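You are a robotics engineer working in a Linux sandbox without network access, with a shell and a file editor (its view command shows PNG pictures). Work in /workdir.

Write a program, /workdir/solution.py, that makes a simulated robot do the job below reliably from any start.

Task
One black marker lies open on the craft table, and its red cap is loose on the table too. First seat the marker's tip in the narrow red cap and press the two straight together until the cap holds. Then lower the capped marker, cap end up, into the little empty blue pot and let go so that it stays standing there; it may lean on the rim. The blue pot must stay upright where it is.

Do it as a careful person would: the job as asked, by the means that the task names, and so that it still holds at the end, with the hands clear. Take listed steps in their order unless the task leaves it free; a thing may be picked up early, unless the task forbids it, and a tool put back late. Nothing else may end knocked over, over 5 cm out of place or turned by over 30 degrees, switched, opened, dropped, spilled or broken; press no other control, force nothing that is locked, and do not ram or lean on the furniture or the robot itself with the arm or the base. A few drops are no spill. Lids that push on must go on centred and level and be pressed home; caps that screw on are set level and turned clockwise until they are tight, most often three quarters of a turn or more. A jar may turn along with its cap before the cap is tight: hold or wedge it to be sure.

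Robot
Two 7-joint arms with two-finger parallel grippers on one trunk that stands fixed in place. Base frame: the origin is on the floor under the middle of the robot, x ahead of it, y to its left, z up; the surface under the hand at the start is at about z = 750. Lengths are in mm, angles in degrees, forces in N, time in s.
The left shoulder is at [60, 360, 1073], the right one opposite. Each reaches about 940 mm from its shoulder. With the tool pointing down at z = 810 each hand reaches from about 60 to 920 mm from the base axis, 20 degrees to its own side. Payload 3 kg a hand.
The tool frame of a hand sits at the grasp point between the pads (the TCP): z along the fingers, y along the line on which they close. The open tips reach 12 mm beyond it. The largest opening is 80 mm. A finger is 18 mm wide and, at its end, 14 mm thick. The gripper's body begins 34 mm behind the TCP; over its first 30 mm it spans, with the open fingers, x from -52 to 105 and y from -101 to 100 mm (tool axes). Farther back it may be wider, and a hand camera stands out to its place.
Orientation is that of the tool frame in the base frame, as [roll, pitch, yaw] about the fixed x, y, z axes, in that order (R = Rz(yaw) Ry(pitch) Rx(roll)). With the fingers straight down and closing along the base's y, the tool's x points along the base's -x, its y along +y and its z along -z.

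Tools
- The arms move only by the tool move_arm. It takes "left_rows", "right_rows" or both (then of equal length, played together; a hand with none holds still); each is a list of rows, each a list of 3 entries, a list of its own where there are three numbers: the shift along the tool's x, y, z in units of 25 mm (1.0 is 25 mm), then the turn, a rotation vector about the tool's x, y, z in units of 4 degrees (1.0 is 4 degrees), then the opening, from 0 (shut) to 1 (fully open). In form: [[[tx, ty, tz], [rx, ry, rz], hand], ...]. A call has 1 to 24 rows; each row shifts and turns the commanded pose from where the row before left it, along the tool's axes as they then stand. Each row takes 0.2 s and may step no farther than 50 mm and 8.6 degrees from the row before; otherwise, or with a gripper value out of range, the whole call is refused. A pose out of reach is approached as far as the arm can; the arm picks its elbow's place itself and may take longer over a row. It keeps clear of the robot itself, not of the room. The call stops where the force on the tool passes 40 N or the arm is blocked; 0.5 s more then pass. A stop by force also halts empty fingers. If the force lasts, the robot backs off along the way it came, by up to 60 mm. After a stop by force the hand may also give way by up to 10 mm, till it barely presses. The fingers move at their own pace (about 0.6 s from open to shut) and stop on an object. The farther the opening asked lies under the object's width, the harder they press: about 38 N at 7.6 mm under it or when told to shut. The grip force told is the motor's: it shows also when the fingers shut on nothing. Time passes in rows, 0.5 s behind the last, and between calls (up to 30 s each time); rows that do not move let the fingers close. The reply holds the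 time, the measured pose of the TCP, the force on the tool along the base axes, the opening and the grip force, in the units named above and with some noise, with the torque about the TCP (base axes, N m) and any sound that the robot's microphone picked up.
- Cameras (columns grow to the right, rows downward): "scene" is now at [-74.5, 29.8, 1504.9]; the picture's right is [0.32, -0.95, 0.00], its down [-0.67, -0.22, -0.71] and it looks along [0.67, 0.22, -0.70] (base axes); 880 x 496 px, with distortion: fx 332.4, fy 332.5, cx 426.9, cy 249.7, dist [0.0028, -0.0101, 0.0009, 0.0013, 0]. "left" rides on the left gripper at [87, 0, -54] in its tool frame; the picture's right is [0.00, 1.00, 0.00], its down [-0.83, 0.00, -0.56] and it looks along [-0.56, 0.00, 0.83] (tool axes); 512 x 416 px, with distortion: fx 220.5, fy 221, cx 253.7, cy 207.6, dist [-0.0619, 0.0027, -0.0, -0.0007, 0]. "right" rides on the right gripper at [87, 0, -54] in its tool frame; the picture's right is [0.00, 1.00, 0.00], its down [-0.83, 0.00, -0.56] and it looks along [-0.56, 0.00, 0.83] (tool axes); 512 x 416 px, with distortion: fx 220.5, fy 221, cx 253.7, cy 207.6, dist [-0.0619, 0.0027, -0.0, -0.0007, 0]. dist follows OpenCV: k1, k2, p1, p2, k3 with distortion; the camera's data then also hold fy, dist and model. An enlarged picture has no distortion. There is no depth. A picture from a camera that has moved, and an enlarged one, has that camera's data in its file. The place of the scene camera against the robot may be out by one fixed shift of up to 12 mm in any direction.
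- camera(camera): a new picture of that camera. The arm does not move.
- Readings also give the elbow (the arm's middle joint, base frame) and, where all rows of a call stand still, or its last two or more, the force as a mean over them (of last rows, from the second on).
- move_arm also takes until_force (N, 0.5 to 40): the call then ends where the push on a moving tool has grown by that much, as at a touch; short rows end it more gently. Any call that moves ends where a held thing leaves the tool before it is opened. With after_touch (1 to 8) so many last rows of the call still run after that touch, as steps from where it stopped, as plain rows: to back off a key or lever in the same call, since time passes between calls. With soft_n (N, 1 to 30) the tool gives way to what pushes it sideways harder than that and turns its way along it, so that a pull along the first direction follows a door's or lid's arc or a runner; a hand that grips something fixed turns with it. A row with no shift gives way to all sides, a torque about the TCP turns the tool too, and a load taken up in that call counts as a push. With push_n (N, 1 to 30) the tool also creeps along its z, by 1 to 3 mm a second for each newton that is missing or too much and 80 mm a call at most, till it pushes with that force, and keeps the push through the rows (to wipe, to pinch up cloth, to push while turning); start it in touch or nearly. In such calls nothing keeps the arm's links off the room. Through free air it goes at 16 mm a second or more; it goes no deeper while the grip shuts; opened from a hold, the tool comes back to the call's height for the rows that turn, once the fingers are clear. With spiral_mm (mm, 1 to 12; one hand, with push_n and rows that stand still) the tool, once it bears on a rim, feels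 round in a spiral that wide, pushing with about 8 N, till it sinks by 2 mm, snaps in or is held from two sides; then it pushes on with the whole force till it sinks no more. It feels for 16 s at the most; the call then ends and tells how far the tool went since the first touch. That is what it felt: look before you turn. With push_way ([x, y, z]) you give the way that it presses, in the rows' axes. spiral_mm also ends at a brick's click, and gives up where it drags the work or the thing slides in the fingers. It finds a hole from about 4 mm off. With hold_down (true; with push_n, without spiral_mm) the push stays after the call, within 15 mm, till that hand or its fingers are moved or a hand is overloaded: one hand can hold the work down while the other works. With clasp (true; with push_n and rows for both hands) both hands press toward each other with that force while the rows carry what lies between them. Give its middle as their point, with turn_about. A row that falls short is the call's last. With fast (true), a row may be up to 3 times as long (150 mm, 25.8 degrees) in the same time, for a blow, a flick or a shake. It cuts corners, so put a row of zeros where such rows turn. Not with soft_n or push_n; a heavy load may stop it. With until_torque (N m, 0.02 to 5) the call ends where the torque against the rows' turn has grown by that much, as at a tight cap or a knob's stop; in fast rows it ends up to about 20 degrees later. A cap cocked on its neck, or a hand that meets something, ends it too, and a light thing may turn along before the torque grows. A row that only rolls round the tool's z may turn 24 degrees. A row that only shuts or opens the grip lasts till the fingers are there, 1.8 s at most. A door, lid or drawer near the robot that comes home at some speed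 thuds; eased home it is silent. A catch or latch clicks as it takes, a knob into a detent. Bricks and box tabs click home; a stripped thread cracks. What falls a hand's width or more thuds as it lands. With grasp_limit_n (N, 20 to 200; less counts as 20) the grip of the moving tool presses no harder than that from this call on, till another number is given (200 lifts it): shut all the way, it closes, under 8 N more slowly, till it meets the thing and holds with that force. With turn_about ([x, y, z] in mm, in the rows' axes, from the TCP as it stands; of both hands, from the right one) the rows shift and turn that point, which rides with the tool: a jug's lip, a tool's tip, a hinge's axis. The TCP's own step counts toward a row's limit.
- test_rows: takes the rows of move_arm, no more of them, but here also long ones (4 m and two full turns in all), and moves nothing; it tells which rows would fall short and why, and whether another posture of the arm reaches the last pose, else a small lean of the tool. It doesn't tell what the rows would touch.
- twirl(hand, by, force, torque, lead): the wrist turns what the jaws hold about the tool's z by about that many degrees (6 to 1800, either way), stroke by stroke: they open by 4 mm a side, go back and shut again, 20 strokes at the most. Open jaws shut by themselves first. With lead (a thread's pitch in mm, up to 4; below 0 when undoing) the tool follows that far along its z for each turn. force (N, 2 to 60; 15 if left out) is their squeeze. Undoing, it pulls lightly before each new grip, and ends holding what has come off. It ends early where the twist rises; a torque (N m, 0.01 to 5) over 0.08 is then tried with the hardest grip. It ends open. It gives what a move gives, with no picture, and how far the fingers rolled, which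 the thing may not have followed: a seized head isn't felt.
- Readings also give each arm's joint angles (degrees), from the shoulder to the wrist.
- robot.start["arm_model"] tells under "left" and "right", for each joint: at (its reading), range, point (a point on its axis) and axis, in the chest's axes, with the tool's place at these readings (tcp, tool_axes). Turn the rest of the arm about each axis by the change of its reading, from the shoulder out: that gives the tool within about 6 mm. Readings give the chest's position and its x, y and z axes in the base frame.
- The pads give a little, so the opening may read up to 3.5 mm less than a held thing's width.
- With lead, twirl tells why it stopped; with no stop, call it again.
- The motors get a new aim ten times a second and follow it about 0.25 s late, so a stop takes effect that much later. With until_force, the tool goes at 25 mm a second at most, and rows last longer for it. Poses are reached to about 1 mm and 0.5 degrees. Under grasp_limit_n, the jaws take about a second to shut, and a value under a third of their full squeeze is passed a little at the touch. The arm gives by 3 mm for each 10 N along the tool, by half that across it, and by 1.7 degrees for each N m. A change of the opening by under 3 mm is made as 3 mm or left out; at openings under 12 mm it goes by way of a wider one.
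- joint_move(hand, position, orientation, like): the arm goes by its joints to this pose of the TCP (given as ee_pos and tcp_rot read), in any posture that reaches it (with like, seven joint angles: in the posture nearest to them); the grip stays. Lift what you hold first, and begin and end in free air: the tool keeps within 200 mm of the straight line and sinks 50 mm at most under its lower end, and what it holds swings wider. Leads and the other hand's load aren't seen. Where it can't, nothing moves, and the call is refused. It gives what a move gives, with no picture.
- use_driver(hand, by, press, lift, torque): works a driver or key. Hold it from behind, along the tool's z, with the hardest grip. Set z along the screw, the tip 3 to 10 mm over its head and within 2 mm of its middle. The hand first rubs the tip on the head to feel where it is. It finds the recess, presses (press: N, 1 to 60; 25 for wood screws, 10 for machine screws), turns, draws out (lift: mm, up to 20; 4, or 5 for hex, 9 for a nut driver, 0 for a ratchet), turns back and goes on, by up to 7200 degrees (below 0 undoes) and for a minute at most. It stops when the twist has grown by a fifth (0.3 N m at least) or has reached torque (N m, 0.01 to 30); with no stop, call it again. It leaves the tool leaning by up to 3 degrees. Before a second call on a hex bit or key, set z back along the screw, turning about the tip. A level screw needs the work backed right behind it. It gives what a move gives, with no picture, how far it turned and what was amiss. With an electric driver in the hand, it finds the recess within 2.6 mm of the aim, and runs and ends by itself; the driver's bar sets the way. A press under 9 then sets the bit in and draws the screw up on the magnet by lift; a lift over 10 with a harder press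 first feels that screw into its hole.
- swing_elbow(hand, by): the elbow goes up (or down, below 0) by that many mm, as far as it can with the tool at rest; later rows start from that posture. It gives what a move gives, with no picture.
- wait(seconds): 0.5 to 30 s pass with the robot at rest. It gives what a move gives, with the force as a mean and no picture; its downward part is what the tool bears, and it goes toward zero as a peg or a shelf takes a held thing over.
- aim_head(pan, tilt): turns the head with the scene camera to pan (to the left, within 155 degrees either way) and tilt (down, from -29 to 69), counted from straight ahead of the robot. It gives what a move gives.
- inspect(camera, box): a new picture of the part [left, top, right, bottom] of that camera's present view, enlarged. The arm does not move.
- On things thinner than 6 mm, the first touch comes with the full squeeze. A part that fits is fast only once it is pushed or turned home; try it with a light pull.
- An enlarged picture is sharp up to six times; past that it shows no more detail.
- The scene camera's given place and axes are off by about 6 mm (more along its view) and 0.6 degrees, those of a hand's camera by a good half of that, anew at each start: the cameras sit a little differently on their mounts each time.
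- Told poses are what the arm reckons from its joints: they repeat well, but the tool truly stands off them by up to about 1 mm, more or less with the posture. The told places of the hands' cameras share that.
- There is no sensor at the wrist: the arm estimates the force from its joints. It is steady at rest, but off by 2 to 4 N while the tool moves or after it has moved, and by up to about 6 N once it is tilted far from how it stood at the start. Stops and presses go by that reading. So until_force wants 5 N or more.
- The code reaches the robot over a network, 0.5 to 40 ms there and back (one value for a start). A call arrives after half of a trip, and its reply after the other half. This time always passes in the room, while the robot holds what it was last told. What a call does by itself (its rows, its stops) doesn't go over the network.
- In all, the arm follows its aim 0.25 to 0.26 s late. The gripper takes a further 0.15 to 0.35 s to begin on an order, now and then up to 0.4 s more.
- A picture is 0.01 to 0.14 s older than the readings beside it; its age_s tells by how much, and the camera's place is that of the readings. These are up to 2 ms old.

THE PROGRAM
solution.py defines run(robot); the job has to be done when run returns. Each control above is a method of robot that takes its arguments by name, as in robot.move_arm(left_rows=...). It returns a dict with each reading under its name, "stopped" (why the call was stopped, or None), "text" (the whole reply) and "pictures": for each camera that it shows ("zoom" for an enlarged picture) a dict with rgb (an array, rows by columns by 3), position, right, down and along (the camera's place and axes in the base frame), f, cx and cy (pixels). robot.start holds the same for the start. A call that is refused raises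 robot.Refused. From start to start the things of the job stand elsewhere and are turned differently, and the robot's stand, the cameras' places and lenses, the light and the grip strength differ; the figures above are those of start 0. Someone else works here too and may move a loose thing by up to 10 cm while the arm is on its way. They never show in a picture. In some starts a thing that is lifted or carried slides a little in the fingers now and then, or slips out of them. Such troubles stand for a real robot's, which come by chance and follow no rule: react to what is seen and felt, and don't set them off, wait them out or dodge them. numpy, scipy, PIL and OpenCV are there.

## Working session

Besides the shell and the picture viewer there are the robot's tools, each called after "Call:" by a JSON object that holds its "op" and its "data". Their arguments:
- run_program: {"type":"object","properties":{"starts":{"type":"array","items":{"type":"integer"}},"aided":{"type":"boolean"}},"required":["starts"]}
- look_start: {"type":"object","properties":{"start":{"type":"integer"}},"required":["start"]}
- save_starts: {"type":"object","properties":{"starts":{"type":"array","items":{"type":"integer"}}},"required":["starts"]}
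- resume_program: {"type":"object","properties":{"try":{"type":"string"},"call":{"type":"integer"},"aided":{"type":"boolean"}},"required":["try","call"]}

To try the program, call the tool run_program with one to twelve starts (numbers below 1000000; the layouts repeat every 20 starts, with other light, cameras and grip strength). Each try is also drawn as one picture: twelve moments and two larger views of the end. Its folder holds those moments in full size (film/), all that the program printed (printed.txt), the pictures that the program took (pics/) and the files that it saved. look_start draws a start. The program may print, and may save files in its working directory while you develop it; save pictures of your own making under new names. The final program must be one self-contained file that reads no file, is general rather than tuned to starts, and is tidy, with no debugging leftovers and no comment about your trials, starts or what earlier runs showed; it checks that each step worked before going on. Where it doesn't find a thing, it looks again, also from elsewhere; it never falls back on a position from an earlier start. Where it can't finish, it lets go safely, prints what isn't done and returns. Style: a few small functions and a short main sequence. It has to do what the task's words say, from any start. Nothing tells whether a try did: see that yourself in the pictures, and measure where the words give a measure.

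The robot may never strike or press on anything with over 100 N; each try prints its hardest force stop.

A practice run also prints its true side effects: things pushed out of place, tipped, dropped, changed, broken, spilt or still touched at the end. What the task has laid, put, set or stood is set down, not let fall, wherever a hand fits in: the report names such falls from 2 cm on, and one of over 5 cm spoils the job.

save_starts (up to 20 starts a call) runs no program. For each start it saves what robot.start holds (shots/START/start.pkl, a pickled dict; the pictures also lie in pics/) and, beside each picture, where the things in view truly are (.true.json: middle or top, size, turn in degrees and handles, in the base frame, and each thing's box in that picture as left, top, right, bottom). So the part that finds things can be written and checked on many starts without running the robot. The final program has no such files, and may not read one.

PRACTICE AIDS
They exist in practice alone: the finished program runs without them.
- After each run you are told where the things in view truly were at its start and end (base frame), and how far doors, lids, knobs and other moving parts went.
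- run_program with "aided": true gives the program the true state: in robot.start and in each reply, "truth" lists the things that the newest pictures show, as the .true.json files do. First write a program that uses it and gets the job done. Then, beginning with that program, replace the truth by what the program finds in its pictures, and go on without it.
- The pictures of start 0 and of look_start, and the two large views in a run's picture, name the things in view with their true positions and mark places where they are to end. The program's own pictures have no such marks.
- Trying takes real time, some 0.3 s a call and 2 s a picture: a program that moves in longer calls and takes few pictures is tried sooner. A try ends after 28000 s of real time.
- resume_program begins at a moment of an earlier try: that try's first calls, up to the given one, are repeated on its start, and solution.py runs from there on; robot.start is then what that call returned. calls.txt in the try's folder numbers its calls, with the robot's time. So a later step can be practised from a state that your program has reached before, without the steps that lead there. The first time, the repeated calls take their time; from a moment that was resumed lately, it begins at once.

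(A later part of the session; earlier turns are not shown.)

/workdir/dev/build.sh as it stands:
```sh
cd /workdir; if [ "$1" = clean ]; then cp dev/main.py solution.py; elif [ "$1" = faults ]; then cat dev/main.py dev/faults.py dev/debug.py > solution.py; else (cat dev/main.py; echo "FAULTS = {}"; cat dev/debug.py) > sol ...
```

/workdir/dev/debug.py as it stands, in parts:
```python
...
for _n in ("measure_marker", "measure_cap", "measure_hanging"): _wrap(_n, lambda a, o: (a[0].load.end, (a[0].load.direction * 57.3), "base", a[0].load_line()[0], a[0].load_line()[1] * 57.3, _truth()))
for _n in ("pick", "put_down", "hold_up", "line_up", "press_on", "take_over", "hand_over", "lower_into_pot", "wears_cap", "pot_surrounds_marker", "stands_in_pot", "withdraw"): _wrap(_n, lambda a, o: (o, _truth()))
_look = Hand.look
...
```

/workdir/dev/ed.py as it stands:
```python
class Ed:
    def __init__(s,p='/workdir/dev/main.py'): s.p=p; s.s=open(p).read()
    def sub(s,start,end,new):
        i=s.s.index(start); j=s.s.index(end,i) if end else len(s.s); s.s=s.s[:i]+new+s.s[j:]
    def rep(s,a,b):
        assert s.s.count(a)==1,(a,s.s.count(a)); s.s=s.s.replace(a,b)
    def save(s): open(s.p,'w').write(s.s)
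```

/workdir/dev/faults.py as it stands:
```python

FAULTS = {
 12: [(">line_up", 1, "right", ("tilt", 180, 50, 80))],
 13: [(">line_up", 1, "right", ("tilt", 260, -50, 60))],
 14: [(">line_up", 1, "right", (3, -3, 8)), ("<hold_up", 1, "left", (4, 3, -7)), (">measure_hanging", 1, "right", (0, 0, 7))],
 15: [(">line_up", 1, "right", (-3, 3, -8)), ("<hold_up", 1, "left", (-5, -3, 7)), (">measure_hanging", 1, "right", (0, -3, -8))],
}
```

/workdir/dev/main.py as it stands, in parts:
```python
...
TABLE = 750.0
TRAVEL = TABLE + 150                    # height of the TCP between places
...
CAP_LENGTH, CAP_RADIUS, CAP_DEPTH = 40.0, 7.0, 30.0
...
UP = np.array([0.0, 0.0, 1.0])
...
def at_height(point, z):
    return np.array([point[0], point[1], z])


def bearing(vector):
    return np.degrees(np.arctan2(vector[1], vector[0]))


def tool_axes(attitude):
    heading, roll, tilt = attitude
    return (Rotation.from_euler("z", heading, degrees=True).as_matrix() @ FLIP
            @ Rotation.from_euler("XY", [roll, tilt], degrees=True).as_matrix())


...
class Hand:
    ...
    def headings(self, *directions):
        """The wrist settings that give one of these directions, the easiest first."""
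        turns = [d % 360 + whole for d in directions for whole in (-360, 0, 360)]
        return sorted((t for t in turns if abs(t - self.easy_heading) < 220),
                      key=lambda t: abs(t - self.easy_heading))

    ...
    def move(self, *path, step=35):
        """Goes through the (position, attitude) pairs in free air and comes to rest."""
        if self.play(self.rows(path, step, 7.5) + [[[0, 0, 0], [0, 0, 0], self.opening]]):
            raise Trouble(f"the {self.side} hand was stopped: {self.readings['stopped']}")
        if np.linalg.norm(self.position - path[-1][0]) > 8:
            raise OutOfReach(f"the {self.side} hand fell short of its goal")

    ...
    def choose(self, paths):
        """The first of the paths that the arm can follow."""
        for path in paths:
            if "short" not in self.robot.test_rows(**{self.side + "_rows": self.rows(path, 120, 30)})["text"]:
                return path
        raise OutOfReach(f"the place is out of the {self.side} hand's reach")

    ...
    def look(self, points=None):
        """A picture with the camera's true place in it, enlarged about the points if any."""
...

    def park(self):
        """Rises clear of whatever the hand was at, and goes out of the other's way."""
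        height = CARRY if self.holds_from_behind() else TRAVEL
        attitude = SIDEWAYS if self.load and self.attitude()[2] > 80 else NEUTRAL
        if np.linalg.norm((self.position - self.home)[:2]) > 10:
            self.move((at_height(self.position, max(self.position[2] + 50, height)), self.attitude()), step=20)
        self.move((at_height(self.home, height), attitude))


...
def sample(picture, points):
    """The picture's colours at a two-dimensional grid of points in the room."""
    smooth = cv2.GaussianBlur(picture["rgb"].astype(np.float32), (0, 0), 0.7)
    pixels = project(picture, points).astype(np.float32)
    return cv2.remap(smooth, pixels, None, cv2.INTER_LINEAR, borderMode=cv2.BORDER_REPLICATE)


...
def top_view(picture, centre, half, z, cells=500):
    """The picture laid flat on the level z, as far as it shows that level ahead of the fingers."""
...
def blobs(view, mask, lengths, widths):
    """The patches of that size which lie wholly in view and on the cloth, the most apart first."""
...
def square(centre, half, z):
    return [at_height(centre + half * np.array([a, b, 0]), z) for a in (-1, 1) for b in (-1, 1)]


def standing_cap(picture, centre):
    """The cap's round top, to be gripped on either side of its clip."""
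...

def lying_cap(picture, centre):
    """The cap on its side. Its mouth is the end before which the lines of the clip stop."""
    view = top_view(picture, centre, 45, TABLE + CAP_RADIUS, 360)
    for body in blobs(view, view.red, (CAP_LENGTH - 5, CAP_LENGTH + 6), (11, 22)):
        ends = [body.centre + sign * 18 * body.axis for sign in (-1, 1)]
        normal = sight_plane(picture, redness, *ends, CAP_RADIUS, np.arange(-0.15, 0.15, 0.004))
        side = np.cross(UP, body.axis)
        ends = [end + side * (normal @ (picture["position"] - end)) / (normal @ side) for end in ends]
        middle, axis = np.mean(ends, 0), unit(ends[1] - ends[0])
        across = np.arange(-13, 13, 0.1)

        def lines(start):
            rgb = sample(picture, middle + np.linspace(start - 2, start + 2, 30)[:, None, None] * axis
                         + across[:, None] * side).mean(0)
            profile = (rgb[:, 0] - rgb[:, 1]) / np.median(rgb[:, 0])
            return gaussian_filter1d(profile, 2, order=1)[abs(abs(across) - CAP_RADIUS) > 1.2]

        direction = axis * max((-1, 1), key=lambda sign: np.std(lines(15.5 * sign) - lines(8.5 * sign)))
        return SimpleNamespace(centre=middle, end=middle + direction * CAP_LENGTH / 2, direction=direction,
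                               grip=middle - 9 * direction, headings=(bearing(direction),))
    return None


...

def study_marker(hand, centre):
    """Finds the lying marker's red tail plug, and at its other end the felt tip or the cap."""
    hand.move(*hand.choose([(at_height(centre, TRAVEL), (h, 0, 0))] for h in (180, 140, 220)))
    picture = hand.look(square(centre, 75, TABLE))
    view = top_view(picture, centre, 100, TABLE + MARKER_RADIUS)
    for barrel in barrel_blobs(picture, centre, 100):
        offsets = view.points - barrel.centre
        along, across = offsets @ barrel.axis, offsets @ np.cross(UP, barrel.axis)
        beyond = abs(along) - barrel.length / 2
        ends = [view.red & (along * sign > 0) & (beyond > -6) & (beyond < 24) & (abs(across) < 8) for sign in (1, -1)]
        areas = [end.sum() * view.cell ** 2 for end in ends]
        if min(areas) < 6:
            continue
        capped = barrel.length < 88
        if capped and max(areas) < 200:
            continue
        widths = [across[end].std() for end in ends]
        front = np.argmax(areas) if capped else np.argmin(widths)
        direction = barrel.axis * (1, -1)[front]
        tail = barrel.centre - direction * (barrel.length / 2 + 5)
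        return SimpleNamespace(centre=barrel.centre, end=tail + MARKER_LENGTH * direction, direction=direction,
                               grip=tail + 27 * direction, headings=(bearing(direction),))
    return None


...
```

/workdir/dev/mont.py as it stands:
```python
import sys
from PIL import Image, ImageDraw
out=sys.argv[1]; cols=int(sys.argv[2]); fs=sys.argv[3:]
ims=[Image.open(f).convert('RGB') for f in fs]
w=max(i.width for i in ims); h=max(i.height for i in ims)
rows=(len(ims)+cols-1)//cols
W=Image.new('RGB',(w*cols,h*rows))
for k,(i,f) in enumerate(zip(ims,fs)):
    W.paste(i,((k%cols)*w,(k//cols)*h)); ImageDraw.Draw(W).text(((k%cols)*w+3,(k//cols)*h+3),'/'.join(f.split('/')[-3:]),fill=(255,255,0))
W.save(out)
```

```bash
cd /workdir && python3 dev/mont.py /tmp/m.png 4 runs/016_start12/pics/*zoom.png; ls runs/016_start12/pics/
```

```text
090_right.json
090_right.png
093_zoom.json
093_zoom.png
096_zoom.json
096_zoom.png
098_zoom.json
098_zoom.png
102_zoom.json
102_zoom.png
```

View /tmp/m.png

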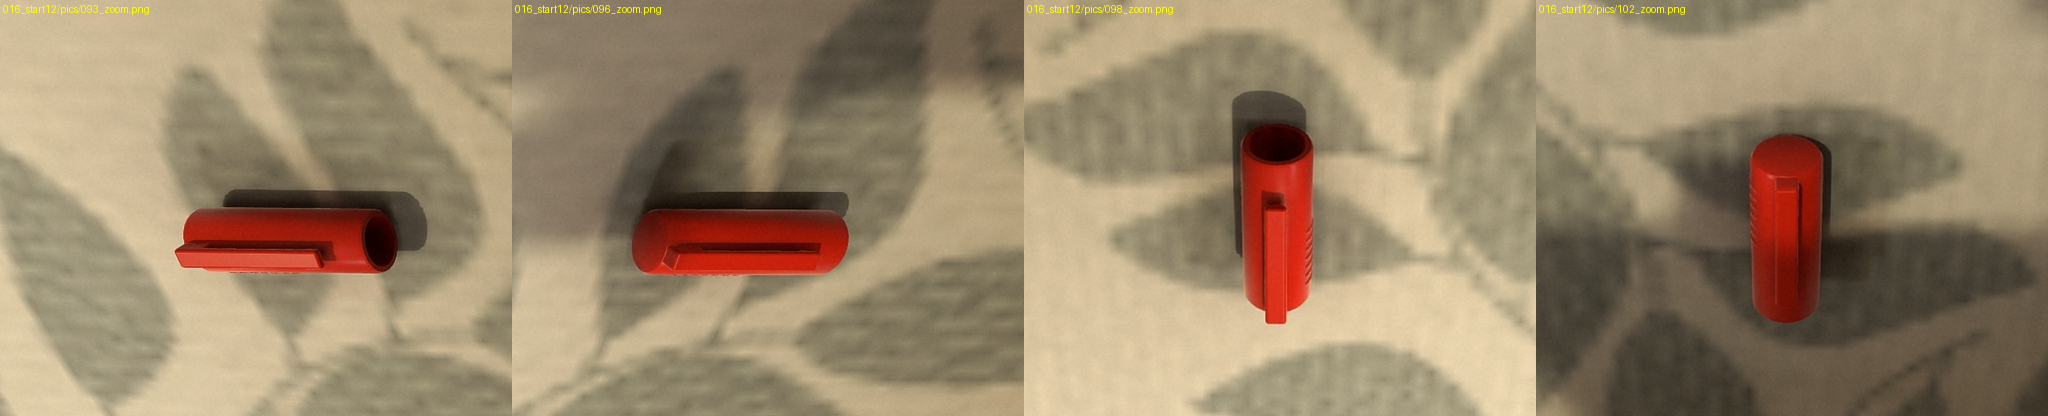

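```bash
cd /workdir/dev; python3 - <<'E'
from ed import Ed
e=Ed()
e.sub('def lying_cap(','def study_marker(','''def end_brightness(hand, end, direction):
    """How bright an end face of the lying cap is against its side. The open mouth is dark."""
    turn = bearing(direction)
    hand.put_camera_over(end + 140 * direction, hand.headings(turn - 50, turn, turn + 50))
    picture = hand.look(square(end, 25, end[2]))
    run = np.linspace(-5, 5, 21)[:, None, None]
    patch = end + run.swapaxes(0, 1) * 0.7 * np.cross(UP, direction)
    face = sample(picture, patch + run * UP)
    side = sample(picture, patch + CAP_RADIUS * UP + (run - 10) * direction)
    red = face[..., 0] > 2 * face[..., 1]
    return np.percentile(face[red, 0], 25) / np.median(side[..., 0]) if red.any() else 0


def study_cap(hand, centre):
    """Looks at the cap from straight above, and at both its ends if it lies."""
    hand.put_camera_over(centre, (180, 140, 220, 100, 260))
    picture = hand.look(square(centre, 35, TABLE + 20))
    view = top_view(picture, centre, 45, TABLE + CAP_RADIUS, 360)
    for body in blobs(view, view.red, (CAP_LENGTH - 5, CAP_LENGTH + 6), (11, 22)):
        direction = min((body.axis, -body.axis),
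                        key=lambda way: end_brightness(hand, body.centre + way * CAP_LENGTH / 2, way))
        return SimpleNamespace(centre=body.centre, end=body.centre + direction * CAP_LENGTH / 2, direction=direction,
                               grip=body.centre - 9 * direction, headings=(bearing(direction),))
    return standing_cap(picture, centre)


''')
e.rep('''    def park(self):''','''    def put_camera_over(self, point, headings):
        lens = self.lens["position"]
        self.move(*self.choose([(at_height(point - tool_axes((h, 0, 0)) @ lens, TRAVEL), (h, 0, 0))]
                               for h in headings))

    def park(self):''')
e.save()
d=Ed('/workdir/dev/debug.py')
d.rep('"wears_cap", ','"wears_cap", "end_brightness", ')
d.save()
open('faults.py','w').write('''
FAULTS = {
 12: [(">line_up", 1, "right", ("tilt", 180, 50, 80))],
 13: [(">line_up", 1, "right", ("tilt", 260, -50, 60))],
 14: [(">line_up", 1, "right", (3, -3, 8)), ("<hold_up", 1, "left", (4, 3, -7)), (">measure_hanging", 1, "right", (0, 0, 7))],
}
''')
E
sh build.sh faults
```

```text
(no output)
```

Call:
{"op": "run_program", "data": {"starts": [12,13,14,19], "aided": true}}

```text
start 12: the program ran to its end; ended at 1266 s after 757 calls; force stops 1, the hardest at 40 N; side effects: none; picture: runs/017_start12/film.png
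truly, at the start (base frame, mm): red marker middle [420.0, 57.0, 756.0], turned 180.0 degrees; painted mini pot middle [607.0, -198.0, 770.0], turned -4.0 degrees; red marker cap middle [418.0, 150.0, 770.0], turned 180.0 degrees; lemon yellow marker cap middle [680.0, 243.0, 838.0], turned -175.0 degrees; grey marker cap middle [693.0, 214.0, 845.0], turned -116.0 degrees; white marker cap middle [688.0, 269.0, 839.0], turned 165.0 degrees; royal blue marker cap middle [716.0, 236.0, 858.0], turned 3.0 degrees; bunny tail middle [654.0, 173.0, 799.0], turned 180.0 degrees; statice sprig middle [641.0, 149.0, 793.0], turned 180.0 degrees; small cotton boll middle [637.0, 159.0, 788.0], turned 180.0 degrees; cotton boll middle [648.0, 187.0, 791.0], turned 180.0 degrees; mint marker cap middle [706.0, 198.0, 842.0], turned -126.0 degrees; lilac marker cap middle [720.0, 224.0, 858.0], turned 160.0 degrees; straw flower middle [670.0, 154.0, 799.0], turned 180.0 degrees; ivory marker cap middle [728.0, 246.0, 857.0], turned 30.0 degrees; pale pink marker cap middle [712.0, 286.0, 840.0], turned 7.0 degrees
truly, at the end (base frame, mm): red marker middle [478.0, 237.0, 756.0], turned 25.0 degrees; painted mini pot middle [607.0, -198.0, 770.0], turned -4.0 degrees; red marker cap middle [484.0, 3.0, 756.0], turned 145.0 degrees; lemon yellow marker cap middle [680.0, 243.0, 838.0], turned -175.0 degrees; cotton boll middle [648.0, 187.0, 791.0], turned 180.0 degrees; petrol marker middle [717.0, 272.0, 802.0], turned 38.0 degrees; grey marker cap middle [693.0, 214.0, 845.0], turned -116.0 degrees; pale pink marker middle [706.0, 259.0, 802.0], turned 7.0 degrees; royal blue marker cap middle [716.0, 236.0, 858.0], turned 3.0 degrees; white marker middle [700.0,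 243.0, 801.0], turned 165.0 degrees; ivory marker middle [722.0, 249.0, 811.0], turned 30.0 degrees; paper blossom middle [675.0, 191.0, 793.0], turned 180.0 degrees; bunny tail middle [654.0, 173.0, 799.0], turned 180.0 degrees; royal blue marker middle [715.0, 238.0, 811.0], turned 3.0 degrees; lilac marker cap middle [720.0, 224.0, 858.0], turned 160.0 degrees; small cotton boll middle [637.0, 159.0, 788.0], turned 180.0 degrees
Trouble: a thing has slipped out of the fingers.
Trouble: the right hand fell short of its goal.
Trouble: the right hand fell short of its goal.
Trouble: the right hand fell short of its goal.
Trouble: the right hand fell short of its goal.
Trouble: the right hand fell short of its goal.
Trouble: the right hand fell short of its goal.
Trouble: the right hand fell short of its goal.
Trouble: the right hand fell short of its goal.
Trouble: the right hand fell short of its goal.
Trouble: the right hand fell short of its goal.
Trouble: the right hand fell short of its goal.
Not done: the marker is not in the pot and its cap is not on.

start 13: the program ran to its end; ended at 959 s after 585 calls; force stops 1, the hardest at 40 N; side effects: marker red/cap was dropped, not set down; picture: runs/017_start13/film.png
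truly, at the start (base frame, mm): red marker middle [470.0, 57.0, 756.0], turned 180.0 degrees; painted mini pot middle [701.0, -167.0, 770.0], turned -35.0 degrees; lemon yellow marker cap middle [730.0, 243.0, 838.0], turned -175.0 degrees; white marker cap middle [738.0, 269.0, 839.0], turned 165.0 degrees; grey marker cap middle [743.0, 214.0, 845.0], turned -116.0 degrees; royal blue marker cap middle [766.0, 236.0, 858.0], turned 3.0 degrees; lilac marker cap middle [770.0, 224.0, 858.0], turned 160.0 degrees; pale pink marker cap middle [762.0, 286.0, 840.0], turned 7.0 degrees; ivory marker cap middle [778.0, 246.0, 857.0], turned 30.0 degrees; mint marker cap middle [756.0, 198.0, 842.0], turned -126.0 degrees; bunny tail middle [704.0, 173.0, 799.0], turned 180.0 degrees; petrol marker cap middle [783.0, 295.0, 839.0], turned 38.0 degrees; cotton boll middle [698.0, 187.0, 791.0], turned 180.0 degrees; violet marker cap middle [791.0, 227.0, 849.0], turned -38.0 degrees; salmon marker cap middle [791.0, 211.0, 848.0], turned -87.0 degrees; statice sprig middle [691.0, 149.0, 793.0], turned 180.0 degrees
truly, at the end (base frame, mm): red marker middle [478.0, 238.0, 756.0], turned -155.0 degrees; painted mini pot middle [701.0, -167.0, 770.0], turned -35.0 degrees; red marker cap middle [488.0, 4.0, 756.0], turned 145.0 degrees; white marker cap middle [738.0, 269.0, 839.0], turned 165.0 degrees; lemon yellow marker cap middle [730.0, 243.0, 838.0], turned -175.0 degrees; pale pink marker cap middle [762.0, 286.0, 840.0], turned 7.0 degrees; cotton boll middle [698.0, 187.0, 791.0], turned 180.0 degrees; petrol marker cap middle [783.0, 295.0, 839.0], turned 38.0 degrees; grey marker cap middle [743.0, 214.0, 845.0], turned -116.0 degrees; royal blue marker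 cap middle [766.0, 236.0, 858.0], turned 3.0 degrees; bunny tail middle [704.0, 173.0, 799.0], turned 180.0 degrees; small cotton boll middle [687.0, 159.0, 788.0], turned 180.0 degrees; white marker middle [750.0, 243.0, 801.0], turned 165.0 degrees; paper blossom middle [725.0, 191.0, 793.0], turned 180.0 degrees; ivory marker cap middle [778.0, 246.0, 857.0], turned 30.0 degrees; statice sprig middle [691.0, 149.0, 793.0], turned 180.0 degrees
Trouble: a thing has slipped out of the fingers.
Trouble: a thing has slipped out of the fingers.
Trouble: the right hand fell short of its goal.
Trouble: the right hand fell short of its goal.
Trouble: the right hand fell short of its goal.
Trouble: the right hand fell short of its goal.
Trouble: the right hand fell short of its goal.
Trouble: a thing has slipped out of the fingers.
Trouble: a thing has slipped out of the fingers.
Trouble: the right hand fell short of its goal.
Trouble: the right hand fell short of its goal.
Trouble: the right hand fell short of its goal.
Not done: the marker is not in the pot and its cap is not on.

start 14: the program ran to its end; ended at 129 s after 94 calls; force stops 0; side effects: none; picture: runs/017_start14/film.png
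truly, at the start (base frame, mm): red marker middle [420.0, 57.0, 756.0], turned 180.0 degrees; painted mini pot middle [494.0, -168.0, 770.0], turned -54.0 degrees; royal blue marker cap middle [716.0, 236.0, 858.0], turned 3.0 degrees; lilac marker cap middle [720.0, 224.0, 858.0], turned 160.0 degrees; lemon yellow marker cap middle [680.0, 243.0, 838.0], turned -175.0 degrees; grey marker cap middle [693.0, 214.0, 845.0], turned -116.0 degrees; ivory marker cap middle [728.0, 246.0, 857.0], turned 30.0 degrees; white marker cap middle [688.0, 269.0, 839.0], turned 165.0 degrees; mint marker cap middle [706.0, 198.0, 842.0], turned -126.0 degrees; pale pink marker cap middle [712.0, 286.0, 840.0], turned 7.0 degrees; violet marker cap middle [741.0, 227.0, 849.0], turned -38.0 degrees; salmon marker cap middle [741.0, 211.0, 848.0], turned -87.0 degrees; petrol marker cap middle [733.0, 295.0, 839.0], turned 38.0 degrees; grass green marker cap middle [765.0, 264.0, 857.0], turned 144.0 degrees; lime marker cap middle [763.0, 231.0, 850.0], turned -23.0 degrees; golden yellow marker cap middle [758.0, 196.0, 847.0], turned -67.0 degrees
truly, at the end (base frame, mm): red marker middle [474.0, -169.0, 802.0], turned 9.0 degrees; painted mini pot middle [496.0, -169.0, 770.0], turned -54.0 degrees; red marker cap middle [447.0, -169.0, 841.0], turned 179.0 degrees; clay-filled pot middle [679.0, 417.0, 770.0], turned 30.0 degrees; clay-filled pot middle [700.0, 492.0, 770.0], turned 180.0 degrees; white marker cap middle [688.0, 269.0, 839.0], turned 165.0 degrees; lemon yellow marker cap middle [680.0, 243.0, 838.0], turned -175.0 degrees; pale pink marker cap middle [712.0, 286.0, 840.0], turned 7.0 degrees; petrol marker cap middle [733.0, 295.0, 839.0], turned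 38.0 degrees; glitter tube middle [730.0, 347.0, 758.0], turned -167.0 degrees; steel dish middle [729.0, 348.0, 756.0], turned 180.0 degrees; cotton boll middle [648.0, 187.0, 791.0], turned 180.0 degrees; grey marker cap middle [693.0, 214.0, 845.0], turned -116.0 degrees; clay-filled pot middle [753.0, 432.0, 770.0], turned -40.0 degrees; royal blue marker cap middle [716.0, 236.0, 858.0], turned 3.0 degrees; white marker middle [700.0, 243.0, 801.0], turned 165.0 degrees
Trouble: the right hand fell short of its goal.
Trouble: the right hand fell short of its goal.
Trouble: the right hand fell short of its goal.
Trouble: the right hand fell short of its goal.
Trouble: the right hand fell short of its goal.
Trouble: the right hand fell short of its goal.
Trouble: the right hand fell short of its goal.
Trouble: the right hand fell short of its goal.
Trouble: the right hand fell short of its goal.
Trouble: the right hand fell short of its goal.
Trouble: the right hand fell short of its goal.
Trouble: the right hand fell short of its goal.
elf.attitude()), step=20)
    ~~~~~~~~~^^^^^^^^^^^^^^^^^^^^^^^^^^^^^^^^^^^^^^^^^^^^^^^^^^^^^^^^^^^^^^^^^^^^^^^^^^^^^^^^^^^^^^^^^^
  File "solution.py", line 129, in move
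    raise OutOfReach(f"the {self.side} hand fell short of its goal")
<run_path>.OutOfReach: the right hand fell short of its goal

start 19: the program ran to its end; ended at 128 s after 95 calls; force stops 0; side effects: none; picture: runs/017_start19/film.png
truly, at the start (base frame, mm): red marker middle [420.0, 7.0, 756.0], turned 180.0 degrees; painted mini pot middle [407.0, -377.0, 770.0], turned 38.0 degrees; royal blue marker cap middle [716.0, 186.0, 858.0], turned 3.0 degrees; lilac marker cap middle [720.0, 174.0, 858.0], turned 160.0 degrees; grey marker cap middle [693.0, 164.0, 845.0], turned -116.0 degrees; ivory marker cap middle [728.0, 196.0, 857.0], turned 30.0 degrees; lemon yellow marker cap middle [680.0, 193.0, 838.0], turned -175.0 degrees; mint marker cap middle [706.0, 148.0, 842.0], turned -126.0 degrees; white marker cap middle [687.0, 219.0, 839.0], turned 165.0 degrees; violet marker cap middle [741.0, 177.0, 849.0], turned -38.0 degrees; salmon marker cap middle [741.0, 161.0, 848.0], turned -87.0 degrees; pale pink marker cap middle [712.0, 236.0, 840.0], turned 7.0 degrees; grass green marker cap middle [765.0, 214.0, 857.0], turned 144.0 degrees; lime marker cap middle [763.0, 181.0, 850.0], turned -23.0 degrees; golden yellow marker cap middle [758.0, 146.0, 847.0], turned -67.0 degrees; magenta marker cap middle [773.0, 148.0, 849.0], turned -77.0 degrees
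truly, at the end (base frame, mm): red marker middle [385.0, -377.0, 802.0], turned 2.0 degrees; painted mini pot middle [407.0, -377.0, 770.0], turned 38.0 degrees; red marker cap middle [358.0, -377.0, 841.0], turned 179.0 degrees; clay-filled pot middle [679.0, 367.0, 770.0], turned 30.0 degrees; clay-filled pot middle [700.0, 442.0, 770.0], turned 180.0 degrees; sponge middle [575.0, 690.0, 766.0]; white marker cap middle [687.0, 219.0, 839.0], turned 165.0 degrees; pale pink marker cap middle [712.0, 236.0, 840.0], turned 7.0 degrees; clay-filled pot middle [753.0, 382.0, 770.0], turned -40.0 degrees; foam brush middle [727.0, 503.0, 765.0], turned -179.0 degrees; lemon yellow marker cap middle [680.0, 193.0, 838.0], turned -175.0 degrees; glitter tube middle [730.0, 297.0, 758.0], turned -167.0 degrees; steel dish middle [729.0, 298.0, 756.0], turned 180.0 degrees; foam brush middle [729.0, 515.0, 756.0], turned 161.0 degrees; petrol marker cap middle [733.0, 245.0, 839.0], turned 38.0 degrees; clay-filled pot middle [775.0, 457.0, 771.0], turned -110.0 degrees
Trouble: the right hand fell short of its goal.
Trouble: the right hand fell short of its goal.
Trouble: the right hand fell short of its goal.
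Trouble: the right hand fell short of its goal.
Trouble: the right hand fell short of its goal.
Trouble: the right hand fell short of its goal.
Trouble: the right hand fell short of its goal.
Trouble: the right hand fell short of its goal.
Trouble: the right hand fell short of its goal.
Trouble: the right hand fell short of its goal.
Trouble: the right hand fell short of its goal.
Trouble: the right hand fell short of its goal.
elf.attitude()), step=20)
    ~~~~~~~~~^^^^^^^^^^^^^^^^^^^^^^^^^^^^^^^^^^^^^^^^^^^^^^^^^^^^^^^^^^^^^^^^^^^^^^^^^^^^^^^^^^^^^^^^^^
  File "solution.py", line 129, in move
    raise OutOfReach(f"the {self.side} hand fell short of its goal")
<run_path>.OutOfReach: the right hand fell short of its goal
```

```bash
cd /workdir; ls runs | tail -30; wc -l dev/*.py
```

```text
004_start4
005_start4
006_start4
007_start4
008_start2
009_start4
010_start4
011_start0
011_start1
011_start2
012_start0
013_start1
013_start2
013_start3
013_start5
013_start6
013_start7
014_start10
014_start11
014_start8
014_start9
015_start12
015_start13
015_start14
015_start15
016_start12
017_start12
017_start13
017_start14
017_start19
   22 dev/c1.py
   19 dev/c2.py
   77 dev/debug.py
   20 dev/e1.py
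    7 dev/ed.py
   18 dev/exp.py
    6 dev/faults.py
   18 dev/k1.py
   34 dev/kin.py
   43 dev/lib0.py
  802 dev/main.py
   10 dev/mont.py
   10 dev/pp.py
   18 dev/t1.py
 1104 total
```

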